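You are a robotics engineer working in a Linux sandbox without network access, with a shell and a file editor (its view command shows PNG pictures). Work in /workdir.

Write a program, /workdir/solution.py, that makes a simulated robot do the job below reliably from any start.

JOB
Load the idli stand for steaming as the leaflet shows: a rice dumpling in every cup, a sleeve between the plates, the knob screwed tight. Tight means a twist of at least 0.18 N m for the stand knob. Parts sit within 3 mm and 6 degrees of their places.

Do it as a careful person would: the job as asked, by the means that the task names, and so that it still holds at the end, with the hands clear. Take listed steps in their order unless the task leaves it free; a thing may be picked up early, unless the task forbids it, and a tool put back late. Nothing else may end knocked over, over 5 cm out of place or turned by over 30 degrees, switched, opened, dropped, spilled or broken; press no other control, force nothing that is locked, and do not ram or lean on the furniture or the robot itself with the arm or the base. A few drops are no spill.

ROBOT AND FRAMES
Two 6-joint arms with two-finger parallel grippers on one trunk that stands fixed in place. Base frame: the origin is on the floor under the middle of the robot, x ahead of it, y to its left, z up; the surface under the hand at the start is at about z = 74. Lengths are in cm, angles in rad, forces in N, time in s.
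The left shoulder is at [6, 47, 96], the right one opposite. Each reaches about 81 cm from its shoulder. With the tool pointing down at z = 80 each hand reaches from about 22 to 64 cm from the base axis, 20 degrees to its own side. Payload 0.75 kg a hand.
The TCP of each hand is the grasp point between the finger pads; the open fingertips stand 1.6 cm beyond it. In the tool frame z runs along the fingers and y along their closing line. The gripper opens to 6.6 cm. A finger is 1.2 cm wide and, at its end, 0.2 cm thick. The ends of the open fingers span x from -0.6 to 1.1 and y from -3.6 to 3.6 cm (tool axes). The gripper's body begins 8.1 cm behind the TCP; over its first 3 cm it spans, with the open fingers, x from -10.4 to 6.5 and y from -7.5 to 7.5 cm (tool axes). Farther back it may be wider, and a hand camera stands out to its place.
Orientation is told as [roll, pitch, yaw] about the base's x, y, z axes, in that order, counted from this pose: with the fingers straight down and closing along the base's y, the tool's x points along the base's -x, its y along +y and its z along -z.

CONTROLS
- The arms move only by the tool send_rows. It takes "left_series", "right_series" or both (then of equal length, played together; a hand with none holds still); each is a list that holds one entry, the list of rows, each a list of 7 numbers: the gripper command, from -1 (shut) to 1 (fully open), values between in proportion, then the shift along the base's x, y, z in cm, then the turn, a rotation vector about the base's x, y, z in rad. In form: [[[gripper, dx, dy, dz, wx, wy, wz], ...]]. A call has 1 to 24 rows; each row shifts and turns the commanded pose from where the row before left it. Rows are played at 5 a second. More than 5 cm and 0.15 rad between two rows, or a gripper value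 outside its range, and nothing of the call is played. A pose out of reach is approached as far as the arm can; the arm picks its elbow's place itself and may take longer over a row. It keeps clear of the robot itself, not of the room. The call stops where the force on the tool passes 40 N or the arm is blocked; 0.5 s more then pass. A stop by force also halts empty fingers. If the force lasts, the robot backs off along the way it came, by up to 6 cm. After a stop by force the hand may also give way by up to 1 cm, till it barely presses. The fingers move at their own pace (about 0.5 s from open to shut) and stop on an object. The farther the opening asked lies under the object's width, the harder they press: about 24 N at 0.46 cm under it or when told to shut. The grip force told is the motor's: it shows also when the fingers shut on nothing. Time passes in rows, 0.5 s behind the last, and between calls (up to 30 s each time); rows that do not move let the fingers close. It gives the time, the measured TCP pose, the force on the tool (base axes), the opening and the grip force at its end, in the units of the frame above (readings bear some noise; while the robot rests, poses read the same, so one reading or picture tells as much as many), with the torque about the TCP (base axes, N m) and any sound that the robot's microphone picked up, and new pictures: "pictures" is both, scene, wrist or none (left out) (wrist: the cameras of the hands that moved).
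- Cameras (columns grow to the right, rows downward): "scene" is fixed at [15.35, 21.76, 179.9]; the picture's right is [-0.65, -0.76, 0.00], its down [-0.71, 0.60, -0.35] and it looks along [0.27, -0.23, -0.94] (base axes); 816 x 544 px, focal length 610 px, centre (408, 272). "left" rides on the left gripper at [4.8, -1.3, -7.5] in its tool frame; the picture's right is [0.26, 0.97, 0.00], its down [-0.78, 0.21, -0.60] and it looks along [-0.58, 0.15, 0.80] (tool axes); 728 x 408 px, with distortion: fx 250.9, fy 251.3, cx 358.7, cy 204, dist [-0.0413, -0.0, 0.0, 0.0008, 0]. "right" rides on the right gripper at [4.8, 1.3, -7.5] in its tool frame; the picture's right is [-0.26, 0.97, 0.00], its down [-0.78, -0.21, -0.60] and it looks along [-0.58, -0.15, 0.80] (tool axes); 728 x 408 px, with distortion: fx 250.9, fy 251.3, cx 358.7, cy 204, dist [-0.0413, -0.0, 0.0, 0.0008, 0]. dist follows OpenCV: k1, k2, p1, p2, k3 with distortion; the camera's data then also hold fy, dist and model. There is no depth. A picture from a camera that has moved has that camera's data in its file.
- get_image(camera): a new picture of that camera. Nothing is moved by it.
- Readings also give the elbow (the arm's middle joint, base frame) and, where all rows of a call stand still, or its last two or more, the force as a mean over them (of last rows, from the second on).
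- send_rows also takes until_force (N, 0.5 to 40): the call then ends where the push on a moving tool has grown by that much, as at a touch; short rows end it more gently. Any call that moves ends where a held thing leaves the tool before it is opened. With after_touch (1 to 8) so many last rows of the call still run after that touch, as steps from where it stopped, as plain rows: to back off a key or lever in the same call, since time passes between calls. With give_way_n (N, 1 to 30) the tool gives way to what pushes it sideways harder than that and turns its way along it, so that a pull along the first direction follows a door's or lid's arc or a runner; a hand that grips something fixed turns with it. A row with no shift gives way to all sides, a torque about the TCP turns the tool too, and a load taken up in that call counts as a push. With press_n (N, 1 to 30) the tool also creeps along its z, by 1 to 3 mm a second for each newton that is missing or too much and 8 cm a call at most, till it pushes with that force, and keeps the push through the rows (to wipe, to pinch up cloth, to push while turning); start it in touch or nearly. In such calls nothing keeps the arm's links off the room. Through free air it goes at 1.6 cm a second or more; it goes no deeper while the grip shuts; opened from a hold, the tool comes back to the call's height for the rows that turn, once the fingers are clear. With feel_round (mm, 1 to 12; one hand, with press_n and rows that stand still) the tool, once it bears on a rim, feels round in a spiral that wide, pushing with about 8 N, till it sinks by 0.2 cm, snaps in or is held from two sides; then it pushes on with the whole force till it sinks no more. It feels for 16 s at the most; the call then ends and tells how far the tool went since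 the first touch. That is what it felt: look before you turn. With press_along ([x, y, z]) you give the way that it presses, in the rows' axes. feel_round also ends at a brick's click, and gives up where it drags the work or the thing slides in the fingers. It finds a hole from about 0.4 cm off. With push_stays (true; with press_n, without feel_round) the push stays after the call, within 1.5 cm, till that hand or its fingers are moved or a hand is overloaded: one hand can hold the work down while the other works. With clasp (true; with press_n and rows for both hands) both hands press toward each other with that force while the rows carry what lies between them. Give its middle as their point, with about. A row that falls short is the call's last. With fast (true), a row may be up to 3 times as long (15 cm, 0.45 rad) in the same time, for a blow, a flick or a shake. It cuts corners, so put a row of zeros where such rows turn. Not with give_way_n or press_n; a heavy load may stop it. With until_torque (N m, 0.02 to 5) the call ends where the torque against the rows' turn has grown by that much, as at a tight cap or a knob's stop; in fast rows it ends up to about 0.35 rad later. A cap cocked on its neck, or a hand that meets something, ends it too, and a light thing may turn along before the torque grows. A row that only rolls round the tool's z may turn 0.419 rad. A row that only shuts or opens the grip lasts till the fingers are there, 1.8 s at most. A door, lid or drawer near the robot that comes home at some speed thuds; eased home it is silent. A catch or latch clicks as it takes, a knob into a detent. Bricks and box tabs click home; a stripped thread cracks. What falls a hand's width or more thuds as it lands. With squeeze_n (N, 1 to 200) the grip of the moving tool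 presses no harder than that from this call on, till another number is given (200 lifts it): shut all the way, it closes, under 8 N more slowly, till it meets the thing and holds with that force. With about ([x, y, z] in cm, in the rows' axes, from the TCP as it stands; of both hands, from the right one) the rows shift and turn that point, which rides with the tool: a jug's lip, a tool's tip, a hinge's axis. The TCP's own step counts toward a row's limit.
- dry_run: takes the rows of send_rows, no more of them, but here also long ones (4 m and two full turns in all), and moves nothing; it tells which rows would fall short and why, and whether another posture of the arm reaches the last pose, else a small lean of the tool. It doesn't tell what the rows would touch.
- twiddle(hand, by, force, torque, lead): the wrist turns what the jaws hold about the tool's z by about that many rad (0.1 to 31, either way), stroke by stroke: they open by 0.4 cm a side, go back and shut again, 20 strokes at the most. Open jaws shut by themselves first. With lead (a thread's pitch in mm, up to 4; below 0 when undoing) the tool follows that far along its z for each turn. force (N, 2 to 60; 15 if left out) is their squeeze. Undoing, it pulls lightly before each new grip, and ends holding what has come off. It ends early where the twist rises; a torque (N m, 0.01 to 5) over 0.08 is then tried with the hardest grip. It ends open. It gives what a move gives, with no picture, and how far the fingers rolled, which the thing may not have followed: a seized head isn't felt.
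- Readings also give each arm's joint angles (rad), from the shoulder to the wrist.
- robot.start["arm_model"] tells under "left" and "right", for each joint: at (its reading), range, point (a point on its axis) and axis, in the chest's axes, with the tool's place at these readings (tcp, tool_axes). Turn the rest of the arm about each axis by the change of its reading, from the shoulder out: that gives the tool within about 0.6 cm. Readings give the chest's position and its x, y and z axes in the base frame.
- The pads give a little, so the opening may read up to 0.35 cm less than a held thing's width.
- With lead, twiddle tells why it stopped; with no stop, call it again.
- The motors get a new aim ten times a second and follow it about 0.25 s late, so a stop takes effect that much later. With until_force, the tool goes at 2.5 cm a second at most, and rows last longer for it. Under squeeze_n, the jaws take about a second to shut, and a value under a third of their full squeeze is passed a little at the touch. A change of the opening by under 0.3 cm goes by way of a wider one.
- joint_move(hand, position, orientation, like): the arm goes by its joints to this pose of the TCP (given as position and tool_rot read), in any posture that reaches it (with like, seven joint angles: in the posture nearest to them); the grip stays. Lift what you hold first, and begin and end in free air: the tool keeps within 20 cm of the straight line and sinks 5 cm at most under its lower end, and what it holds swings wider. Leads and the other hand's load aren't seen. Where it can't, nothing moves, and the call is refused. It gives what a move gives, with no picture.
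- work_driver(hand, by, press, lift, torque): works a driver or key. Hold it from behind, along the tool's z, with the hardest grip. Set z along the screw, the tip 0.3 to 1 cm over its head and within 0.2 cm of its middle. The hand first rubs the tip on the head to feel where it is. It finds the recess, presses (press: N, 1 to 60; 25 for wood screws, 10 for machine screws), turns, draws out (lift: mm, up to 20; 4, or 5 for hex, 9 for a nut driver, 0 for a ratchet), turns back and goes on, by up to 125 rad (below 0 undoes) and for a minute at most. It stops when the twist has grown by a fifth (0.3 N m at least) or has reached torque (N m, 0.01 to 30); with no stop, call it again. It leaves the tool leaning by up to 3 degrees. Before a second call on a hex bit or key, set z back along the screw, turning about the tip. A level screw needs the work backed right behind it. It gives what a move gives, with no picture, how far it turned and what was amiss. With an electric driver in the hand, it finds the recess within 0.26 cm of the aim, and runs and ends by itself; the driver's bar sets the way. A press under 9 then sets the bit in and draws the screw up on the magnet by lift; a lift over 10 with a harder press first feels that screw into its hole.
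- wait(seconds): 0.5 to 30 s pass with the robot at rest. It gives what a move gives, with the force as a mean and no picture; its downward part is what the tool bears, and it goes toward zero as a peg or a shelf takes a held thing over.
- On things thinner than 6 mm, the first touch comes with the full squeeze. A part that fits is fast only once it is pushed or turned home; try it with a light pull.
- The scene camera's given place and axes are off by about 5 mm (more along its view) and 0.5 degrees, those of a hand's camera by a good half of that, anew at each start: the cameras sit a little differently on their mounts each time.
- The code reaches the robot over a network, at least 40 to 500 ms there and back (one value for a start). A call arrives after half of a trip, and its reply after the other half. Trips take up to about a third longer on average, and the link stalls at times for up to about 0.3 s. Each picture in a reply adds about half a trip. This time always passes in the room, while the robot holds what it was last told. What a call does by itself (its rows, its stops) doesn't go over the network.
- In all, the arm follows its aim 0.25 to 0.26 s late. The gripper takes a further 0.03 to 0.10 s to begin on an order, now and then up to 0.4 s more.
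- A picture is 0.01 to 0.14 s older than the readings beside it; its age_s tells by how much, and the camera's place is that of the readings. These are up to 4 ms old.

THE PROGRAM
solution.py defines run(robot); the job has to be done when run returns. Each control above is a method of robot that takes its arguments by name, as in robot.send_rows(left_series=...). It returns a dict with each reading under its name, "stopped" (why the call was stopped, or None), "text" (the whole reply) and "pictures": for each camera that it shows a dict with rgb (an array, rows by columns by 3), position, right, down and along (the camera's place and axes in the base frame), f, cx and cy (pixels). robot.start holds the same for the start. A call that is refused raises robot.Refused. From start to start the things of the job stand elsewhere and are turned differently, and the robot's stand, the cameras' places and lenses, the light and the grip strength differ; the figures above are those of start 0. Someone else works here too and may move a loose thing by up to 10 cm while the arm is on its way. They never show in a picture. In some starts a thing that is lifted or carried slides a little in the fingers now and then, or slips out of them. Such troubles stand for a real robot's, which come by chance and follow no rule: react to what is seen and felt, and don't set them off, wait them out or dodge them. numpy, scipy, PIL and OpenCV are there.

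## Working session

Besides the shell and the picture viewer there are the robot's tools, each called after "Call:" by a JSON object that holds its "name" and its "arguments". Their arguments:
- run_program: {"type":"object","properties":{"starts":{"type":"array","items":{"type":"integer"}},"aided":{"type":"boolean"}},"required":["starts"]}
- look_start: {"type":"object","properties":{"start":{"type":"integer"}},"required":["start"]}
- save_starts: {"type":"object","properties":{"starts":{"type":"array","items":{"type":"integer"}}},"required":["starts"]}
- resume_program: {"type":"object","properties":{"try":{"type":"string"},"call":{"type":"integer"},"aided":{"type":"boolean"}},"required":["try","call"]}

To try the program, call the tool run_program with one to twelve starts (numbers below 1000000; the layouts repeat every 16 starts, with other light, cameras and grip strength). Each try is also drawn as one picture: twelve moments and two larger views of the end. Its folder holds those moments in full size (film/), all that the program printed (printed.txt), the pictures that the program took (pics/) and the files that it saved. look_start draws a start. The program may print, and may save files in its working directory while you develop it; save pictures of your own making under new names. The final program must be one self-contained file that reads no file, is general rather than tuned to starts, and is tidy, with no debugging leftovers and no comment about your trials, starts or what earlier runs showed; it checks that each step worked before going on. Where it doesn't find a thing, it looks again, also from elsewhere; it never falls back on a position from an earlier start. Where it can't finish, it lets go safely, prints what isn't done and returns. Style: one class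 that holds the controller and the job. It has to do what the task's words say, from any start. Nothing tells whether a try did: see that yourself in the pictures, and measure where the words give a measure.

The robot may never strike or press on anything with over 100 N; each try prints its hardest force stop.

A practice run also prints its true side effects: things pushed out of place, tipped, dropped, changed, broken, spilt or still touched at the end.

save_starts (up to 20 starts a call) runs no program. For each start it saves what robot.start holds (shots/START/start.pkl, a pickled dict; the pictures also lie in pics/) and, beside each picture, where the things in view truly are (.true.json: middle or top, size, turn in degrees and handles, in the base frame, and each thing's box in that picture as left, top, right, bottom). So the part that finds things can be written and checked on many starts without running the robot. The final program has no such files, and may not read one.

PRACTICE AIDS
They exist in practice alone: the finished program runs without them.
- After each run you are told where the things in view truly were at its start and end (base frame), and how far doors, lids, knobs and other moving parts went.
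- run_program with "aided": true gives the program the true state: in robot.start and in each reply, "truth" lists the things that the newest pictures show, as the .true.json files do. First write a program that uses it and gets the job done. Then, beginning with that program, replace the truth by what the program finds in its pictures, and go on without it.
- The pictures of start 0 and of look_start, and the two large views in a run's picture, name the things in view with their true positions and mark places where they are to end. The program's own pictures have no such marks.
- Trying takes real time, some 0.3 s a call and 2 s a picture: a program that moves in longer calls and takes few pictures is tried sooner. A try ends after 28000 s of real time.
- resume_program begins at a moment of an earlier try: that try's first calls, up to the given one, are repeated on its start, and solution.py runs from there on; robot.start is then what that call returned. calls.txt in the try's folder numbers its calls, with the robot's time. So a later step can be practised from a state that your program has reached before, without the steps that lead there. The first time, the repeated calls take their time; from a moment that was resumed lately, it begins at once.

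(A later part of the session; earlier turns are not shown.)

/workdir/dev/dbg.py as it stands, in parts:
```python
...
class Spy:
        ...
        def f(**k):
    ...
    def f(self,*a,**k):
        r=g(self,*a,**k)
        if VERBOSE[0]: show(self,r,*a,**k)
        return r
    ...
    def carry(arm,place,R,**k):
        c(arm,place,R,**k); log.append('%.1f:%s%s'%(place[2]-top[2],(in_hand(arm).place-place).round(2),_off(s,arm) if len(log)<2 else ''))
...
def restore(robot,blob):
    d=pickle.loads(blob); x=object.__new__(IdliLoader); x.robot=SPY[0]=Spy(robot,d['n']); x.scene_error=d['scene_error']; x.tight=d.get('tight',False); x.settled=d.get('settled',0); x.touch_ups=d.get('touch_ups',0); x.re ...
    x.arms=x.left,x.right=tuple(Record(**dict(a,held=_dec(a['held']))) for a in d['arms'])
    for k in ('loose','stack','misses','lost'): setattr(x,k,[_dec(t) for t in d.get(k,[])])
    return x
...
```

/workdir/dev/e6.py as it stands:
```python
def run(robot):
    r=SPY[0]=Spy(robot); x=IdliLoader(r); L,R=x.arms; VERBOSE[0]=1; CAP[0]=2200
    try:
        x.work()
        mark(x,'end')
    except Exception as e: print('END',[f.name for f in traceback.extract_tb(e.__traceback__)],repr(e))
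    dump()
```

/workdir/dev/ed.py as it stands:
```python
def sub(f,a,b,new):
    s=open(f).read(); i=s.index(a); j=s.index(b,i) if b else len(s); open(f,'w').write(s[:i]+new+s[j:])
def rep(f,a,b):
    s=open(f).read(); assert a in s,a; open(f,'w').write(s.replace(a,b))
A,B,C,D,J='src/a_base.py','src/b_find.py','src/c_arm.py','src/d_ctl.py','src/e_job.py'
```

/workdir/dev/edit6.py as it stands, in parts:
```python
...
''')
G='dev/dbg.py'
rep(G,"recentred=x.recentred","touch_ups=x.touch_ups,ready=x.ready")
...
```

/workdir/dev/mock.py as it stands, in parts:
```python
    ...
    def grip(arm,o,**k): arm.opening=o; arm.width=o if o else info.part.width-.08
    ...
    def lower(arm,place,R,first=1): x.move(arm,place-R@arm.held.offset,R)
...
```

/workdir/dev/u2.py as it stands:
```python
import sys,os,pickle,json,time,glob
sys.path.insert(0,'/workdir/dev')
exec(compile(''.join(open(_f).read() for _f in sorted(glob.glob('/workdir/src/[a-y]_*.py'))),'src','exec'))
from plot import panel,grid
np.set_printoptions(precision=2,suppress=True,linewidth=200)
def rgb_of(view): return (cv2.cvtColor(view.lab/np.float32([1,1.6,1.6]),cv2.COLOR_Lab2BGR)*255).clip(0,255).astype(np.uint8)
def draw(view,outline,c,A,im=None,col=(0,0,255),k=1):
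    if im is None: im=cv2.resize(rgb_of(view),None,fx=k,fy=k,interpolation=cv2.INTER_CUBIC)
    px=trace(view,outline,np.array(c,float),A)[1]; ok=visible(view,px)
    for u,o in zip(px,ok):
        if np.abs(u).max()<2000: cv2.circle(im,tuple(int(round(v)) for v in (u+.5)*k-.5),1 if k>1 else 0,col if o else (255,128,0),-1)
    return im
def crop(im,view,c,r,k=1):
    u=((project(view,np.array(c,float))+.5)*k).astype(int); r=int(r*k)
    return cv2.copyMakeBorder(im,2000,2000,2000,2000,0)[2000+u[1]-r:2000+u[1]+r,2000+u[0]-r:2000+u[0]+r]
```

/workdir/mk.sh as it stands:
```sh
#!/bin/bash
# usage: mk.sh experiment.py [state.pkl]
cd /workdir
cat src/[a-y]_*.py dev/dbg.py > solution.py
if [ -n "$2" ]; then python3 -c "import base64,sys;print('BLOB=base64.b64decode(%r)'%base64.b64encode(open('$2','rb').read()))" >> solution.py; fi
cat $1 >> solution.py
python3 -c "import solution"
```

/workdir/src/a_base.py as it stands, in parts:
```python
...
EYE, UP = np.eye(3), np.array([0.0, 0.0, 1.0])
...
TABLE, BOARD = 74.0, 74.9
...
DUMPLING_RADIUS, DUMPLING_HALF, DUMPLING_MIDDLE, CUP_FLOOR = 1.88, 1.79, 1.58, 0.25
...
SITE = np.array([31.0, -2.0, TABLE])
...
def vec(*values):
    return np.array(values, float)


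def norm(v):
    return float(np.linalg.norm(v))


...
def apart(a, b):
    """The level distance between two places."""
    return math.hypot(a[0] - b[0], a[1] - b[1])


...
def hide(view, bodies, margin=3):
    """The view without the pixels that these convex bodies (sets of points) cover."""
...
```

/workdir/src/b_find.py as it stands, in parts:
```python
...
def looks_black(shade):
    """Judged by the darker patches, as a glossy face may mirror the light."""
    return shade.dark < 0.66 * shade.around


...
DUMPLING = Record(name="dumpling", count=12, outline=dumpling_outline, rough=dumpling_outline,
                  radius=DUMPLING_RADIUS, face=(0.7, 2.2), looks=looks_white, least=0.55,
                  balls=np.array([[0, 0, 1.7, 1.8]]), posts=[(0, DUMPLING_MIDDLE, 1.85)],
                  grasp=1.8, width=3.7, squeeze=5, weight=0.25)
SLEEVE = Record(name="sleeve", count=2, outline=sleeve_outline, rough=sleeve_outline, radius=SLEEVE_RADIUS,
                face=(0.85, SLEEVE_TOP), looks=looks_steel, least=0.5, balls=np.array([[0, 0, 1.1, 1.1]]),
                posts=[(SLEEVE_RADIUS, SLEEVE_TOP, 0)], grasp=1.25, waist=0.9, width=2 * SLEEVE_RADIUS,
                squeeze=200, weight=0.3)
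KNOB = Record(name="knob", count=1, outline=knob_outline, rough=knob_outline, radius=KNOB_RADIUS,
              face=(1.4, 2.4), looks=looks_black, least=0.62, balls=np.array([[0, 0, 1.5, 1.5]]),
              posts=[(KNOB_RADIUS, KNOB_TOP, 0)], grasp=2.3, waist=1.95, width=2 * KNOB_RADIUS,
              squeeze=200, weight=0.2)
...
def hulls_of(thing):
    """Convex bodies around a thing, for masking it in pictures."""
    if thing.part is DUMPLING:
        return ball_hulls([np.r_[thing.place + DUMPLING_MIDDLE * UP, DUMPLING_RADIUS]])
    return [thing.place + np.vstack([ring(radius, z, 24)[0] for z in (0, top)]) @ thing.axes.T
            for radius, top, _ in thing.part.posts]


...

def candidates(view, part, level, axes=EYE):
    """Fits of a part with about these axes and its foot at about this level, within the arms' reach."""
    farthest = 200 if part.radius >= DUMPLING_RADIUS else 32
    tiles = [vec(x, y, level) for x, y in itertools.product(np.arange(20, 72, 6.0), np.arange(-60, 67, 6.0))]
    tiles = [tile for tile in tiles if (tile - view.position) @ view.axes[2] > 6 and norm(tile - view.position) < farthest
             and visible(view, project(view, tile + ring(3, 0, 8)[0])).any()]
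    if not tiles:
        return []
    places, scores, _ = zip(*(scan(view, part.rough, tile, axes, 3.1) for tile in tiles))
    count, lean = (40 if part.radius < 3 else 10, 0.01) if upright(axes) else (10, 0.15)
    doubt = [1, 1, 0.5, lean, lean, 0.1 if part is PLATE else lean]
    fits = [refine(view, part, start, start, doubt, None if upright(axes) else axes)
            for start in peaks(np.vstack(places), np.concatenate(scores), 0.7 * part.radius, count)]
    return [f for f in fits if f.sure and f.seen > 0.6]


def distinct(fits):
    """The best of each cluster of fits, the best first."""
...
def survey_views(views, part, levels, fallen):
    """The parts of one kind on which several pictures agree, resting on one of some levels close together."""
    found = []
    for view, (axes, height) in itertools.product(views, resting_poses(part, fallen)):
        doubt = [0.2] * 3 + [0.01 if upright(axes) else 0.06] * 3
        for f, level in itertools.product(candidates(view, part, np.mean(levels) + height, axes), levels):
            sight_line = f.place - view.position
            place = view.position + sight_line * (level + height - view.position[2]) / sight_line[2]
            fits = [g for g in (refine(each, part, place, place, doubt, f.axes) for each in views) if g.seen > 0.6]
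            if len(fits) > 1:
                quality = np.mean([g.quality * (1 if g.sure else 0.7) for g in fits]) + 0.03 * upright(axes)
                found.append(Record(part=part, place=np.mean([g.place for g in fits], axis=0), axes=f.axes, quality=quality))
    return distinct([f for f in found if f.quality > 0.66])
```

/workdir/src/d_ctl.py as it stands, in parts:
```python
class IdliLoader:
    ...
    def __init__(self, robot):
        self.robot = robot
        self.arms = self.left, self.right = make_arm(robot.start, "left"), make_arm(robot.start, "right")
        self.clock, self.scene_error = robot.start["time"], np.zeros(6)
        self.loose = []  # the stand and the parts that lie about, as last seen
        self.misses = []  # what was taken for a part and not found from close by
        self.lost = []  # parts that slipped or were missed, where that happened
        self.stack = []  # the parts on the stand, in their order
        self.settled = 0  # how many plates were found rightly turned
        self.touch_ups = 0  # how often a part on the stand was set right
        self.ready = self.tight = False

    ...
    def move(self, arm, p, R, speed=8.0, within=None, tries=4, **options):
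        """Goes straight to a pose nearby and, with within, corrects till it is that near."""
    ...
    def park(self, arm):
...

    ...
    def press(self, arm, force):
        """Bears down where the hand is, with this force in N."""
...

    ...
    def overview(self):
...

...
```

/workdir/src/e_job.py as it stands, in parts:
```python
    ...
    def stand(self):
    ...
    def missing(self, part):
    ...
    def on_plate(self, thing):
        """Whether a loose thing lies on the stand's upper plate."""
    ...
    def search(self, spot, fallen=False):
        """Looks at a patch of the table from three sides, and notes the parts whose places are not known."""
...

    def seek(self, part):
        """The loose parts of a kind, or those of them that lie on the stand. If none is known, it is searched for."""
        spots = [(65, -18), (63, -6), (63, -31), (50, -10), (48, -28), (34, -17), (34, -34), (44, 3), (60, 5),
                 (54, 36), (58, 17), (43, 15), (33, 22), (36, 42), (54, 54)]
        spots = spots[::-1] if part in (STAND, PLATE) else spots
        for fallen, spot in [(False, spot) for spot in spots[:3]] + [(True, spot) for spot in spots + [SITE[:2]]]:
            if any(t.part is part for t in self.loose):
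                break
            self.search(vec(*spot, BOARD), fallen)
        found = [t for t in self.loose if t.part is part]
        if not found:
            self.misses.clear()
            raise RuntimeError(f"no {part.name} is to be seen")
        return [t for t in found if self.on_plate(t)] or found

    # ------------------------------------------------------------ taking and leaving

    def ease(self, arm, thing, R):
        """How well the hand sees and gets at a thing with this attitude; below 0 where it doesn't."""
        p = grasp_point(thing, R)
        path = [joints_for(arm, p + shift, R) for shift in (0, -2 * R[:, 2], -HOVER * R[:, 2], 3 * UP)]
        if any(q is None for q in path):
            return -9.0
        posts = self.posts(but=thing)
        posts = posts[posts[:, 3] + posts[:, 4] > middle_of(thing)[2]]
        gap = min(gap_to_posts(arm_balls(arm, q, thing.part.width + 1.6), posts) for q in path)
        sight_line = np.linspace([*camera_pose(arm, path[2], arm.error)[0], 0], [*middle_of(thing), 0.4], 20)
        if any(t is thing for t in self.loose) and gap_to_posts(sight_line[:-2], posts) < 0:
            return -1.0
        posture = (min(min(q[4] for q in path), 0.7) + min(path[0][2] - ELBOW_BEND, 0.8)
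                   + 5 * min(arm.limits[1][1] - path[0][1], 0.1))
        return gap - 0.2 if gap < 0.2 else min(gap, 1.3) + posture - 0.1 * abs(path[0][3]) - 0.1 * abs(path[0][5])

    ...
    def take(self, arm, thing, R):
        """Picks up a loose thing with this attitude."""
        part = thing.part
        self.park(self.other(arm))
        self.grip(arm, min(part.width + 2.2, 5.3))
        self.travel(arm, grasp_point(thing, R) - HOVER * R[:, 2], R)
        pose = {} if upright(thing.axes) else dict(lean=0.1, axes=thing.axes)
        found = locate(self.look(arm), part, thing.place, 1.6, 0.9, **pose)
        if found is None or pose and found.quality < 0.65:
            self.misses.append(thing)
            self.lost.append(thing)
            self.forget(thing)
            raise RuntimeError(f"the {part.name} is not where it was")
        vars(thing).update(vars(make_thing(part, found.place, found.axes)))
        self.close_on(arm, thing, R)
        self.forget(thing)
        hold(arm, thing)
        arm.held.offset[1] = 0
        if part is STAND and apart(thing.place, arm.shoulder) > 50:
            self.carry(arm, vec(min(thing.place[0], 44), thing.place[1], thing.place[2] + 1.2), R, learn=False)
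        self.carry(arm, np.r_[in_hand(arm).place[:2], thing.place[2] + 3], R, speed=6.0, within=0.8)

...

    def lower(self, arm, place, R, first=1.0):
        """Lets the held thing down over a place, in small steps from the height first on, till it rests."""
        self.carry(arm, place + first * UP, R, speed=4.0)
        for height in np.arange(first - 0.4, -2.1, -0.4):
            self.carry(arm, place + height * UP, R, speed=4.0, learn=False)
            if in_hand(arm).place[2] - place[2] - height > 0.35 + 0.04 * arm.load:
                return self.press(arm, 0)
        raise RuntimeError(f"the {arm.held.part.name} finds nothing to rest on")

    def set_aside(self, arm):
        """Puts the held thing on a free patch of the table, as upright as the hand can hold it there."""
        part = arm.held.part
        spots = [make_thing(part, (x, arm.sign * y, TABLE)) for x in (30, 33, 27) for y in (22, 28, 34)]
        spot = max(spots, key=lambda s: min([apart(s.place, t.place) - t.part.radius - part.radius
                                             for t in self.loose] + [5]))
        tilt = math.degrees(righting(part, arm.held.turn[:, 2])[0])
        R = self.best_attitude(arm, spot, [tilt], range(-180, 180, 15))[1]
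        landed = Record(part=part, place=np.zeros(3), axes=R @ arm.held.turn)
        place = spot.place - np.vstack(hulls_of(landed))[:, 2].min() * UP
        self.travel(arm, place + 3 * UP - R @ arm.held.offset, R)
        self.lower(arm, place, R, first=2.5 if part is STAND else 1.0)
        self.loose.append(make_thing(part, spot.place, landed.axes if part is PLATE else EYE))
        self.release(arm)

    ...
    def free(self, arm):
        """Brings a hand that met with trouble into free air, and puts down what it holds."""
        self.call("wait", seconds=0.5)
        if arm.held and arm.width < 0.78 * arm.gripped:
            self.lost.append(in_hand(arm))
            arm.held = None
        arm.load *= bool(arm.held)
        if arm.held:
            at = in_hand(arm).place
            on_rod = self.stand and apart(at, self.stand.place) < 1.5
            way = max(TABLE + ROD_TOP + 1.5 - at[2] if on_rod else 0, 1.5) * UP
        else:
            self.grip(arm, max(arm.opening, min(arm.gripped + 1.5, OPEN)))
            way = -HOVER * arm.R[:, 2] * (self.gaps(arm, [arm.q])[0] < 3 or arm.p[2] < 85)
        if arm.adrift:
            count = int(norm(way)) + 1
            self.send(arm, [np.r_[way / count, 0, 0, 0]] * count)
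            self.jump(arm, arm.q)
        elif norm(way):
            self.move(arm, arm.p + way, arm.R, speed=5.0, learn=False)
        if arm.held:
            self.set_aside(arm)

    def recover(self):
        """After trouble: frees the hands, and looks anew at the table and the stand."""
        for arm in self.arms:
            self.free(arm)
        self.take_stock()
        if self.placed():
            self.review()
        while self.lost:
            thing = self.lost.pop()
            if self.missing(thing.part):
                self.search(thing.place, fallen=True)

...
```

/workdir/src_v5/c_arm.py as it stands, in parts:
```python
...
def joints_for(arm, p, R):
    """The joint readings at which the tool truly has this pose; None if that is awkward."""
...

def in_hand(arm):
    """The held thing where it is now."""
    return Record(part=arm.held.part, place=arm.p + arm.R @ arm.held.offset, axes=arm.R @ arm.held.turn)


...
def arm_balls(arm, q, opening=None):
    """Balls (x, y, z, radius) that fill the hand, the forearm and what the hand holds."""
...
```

View /workdir/dev/a.png

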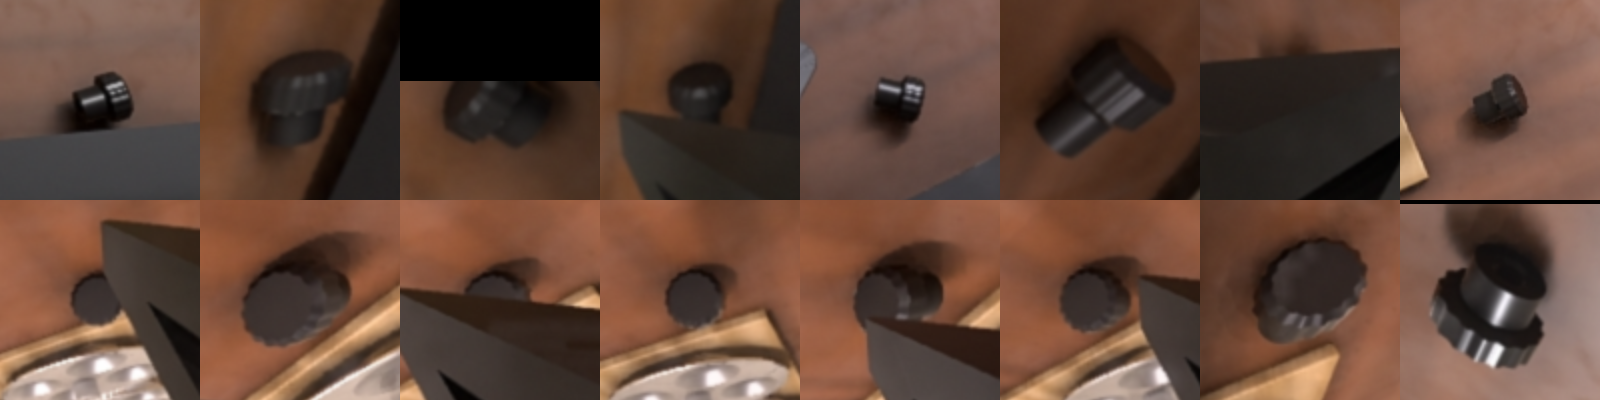

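```bash
cd /workdir && python3 - <<'E'
import sys; sys.path.insert(0,'dev')
from ed import *
rep(B,'    return shade.dark < 0.66 * shade.around','    return shade.dark < 0.66 * shade.around or shade.dark < 27 and shade.colour < 0.32')
rep(B,'''def candidates(view, part, level, axes=EYE):
    """Fits of a part with about these axes and its foot at about this level, within the arms' reach."""
    farthest = 200 if part.radius >= DUMPLING_RADIUS else 32
''','''def candidates(view, part, level, axes=EYE, farthest=200):
    """Fits of a part with about these axes and its foot at about this level, within the arms' reach."""
''')
rep(B,'np.mean(levels) + height, axes), levels)','np.mean(levels) + height, axes, 32), levels)')
sub(J,'    def seek(self, part):','    # ------------------------------------------------------------ taking','''    def haunts(self, part):
        """Where to look for a part, and whether for a fallen one: first where the scene camera
        suggests that small parts stand, then all over the table, outward from where it was last."""
        for arm in self.arms:
            self.park(arm)
        view = hide(self.overview(), [hull for t in self.loose + self.stack for hull in hulls_of(t)])
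        hints = distinct([f for each in (KNOB, SLEEVE) if self.missing(each) for f in candidates(view, each, BOARD)])
        grid = [vec(x, y, BOARD) for x in np.arange(27, 68, 13.0) for y in np.arange(-44, 58, 12.5)]
        grid = [spot for spot in grid if min(apart(spot, arm.shoulder) for arm in self.arms) < 72]
        grid.sort(key=lambda spot: apart(spot, self.last_places.get(part.name, SITE + [20, 0, 0])))
        return [(f.place, False) for f in hints[:3] if part in (KNOB, SLEEVE)] + [(spot, True) for spot in grid]

    def seek(self, part):
        """The loose parts of a kind, or those of them on the stand. If none is known, it is searched for."""
        spots = None
        while not (found := [t for t in self.loose if t.part is part]):
            spots = self.haunts(part) if spots is None else spots
            if not spots:
                self.misses.clear()
                raise RuntimeError(f"no {part.name} is to be seen")
            self.search(*spots.pop(0))
        return [t for t in found if self.on_plate(t)] or found

''')
rep(J,'if part in (KNOB, SLEEVE)]','if part is KNOB or part is SLEEVE]')
rep(J,'''            thing = self.lost.pop()
''','''            thing = self.lost.pop()
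            self.last_places[thing.part.name] = thing.place
''')
rep(D,'''        self.stack = []  #''','''        self.last_places = {}  # for each kind of part, where one was lost last
        self.stack = []  #''')
rep('dev/dbg.py',"x.clock=robot.start['time']","x.clock=robot.start['time']; x.last_places={}")
rep(C,'def in_hand(arm):','''def jaws_for(part):
    """The opening with which the fingers go round a part."""
    return min(part.width + 2.0, 5.3)


def in_hand(arm):''')
rep(J,'arm_balls(arm, q, thing.part.width + 1.6)','arm_balls(arm, q, jaws_for(thing.part))')
rep(J,'self.grip(arm, min(part.width + 2.2, 5.3))','self.grip(arm, jaws_for(part))')
rep(J,'pose and found.quality < 0.65','pose and found.quality < 0.62')
sub(J,'    def lower(self','    def set_aside','''    def lower(self, arm, place, R, first=1.0):
        """Lets the held thing down over a place, in small steps from the height first on, till it rests.
        A dumpling is held too softly to be felt, and goes by its height."""
        self.carry(arm, place + first * UP, R, speed=4.0, within=0.3)
        for height in np.arange(first - 0.4, -0.3 if arm.held.part is DUMPLING else -2.1, -0.4):
            self.carry(arm, place + height * UP, R, speed=4.0, learn=False)
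            if in_hand(arm).place[2] - place[2] - height > 0.35 + 0.04 * arm.load:
                break
        self.press(arm, 0)

''')
rep(J,'''        elif norm(way):
            self.move(arm, arm.p + way, arm.R, speed=5.0, learn=False)
''','''        elif norm(way):
            ends = [p for p in (arm.p + way, arm.p + 2 * UP) if joints_for(arm, p, arm.R) is not None]
            if ends:
                self.move(arm, ends[0], arm.R, speed=5.0, learn=False)
''')
E
grep -n "part in (\|part not in\| in (SLEEVE\| in (STAND" src/*.py; python3 dev/lint.py | grep -v "unused local"; python3 dev/mock.py "range(16)"
```

```text
src/e_job.py:53:        self.loose = [t for t in self.loose if t.part in (SLEEVE, KNOB) or t.part is STAND and self.placed()
src/e_job.py:70:        for part in (KNOB, SLEEVE, DUMPLING):
src/e_job.py:688:        counts = {part.name: part.count - len(self.on_stand(part)) for part in (PLATE, DUMPLING, SLEEVE, KNOB)}
unused globals {'run'}
unused methods {'__init__', 'work'} unknown attrs set()
long lines 9 lines 1735
0 gap 1.26 add_dumpling3 time 516 cpu 5
1 gap 1.26 add_dumpling3 time 517 cpu 4
2 gap 1.26 add_dumpling3 time 516 cpu 5
3 gap 1.26 add_dumpling4 time 516 cpu 4
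4 gap 1.26 add_dumpling3 time 515 cpu 4
5 gap 1.28 add_dumpling2 time 517 cpu 4
6 gap 1.26 add_dumpling4 time 512 cpu 5
7 gap 1.26 add_dumpling3 time 515 cpu 4
8 gap 1.26 add_dumpling3 time 518 cpu 5
9 gap 1.26 add_dumpling4 time 517 cpu 5
10 gap 1.26 add_dumpling3 time 517 cpu 4
11 gap 1.26 add_dumpling4 time 515 cpu 5
12 gap 1.26 add_dumpling3 time 515 cpu 5
13 gap 1.26 add_dumpling3 time 522 cpu 5
14 gap 1.26 add_dumpling3 time 514 cpu 4
15 gap 1.26 add_dumpling3 time 517 cpu 5
```

```bash
cd /workdir && rm -rf src_v5 && cp -r src src_v5 && ./mk.sh dev/e6.py
```

```text
(no output)
```

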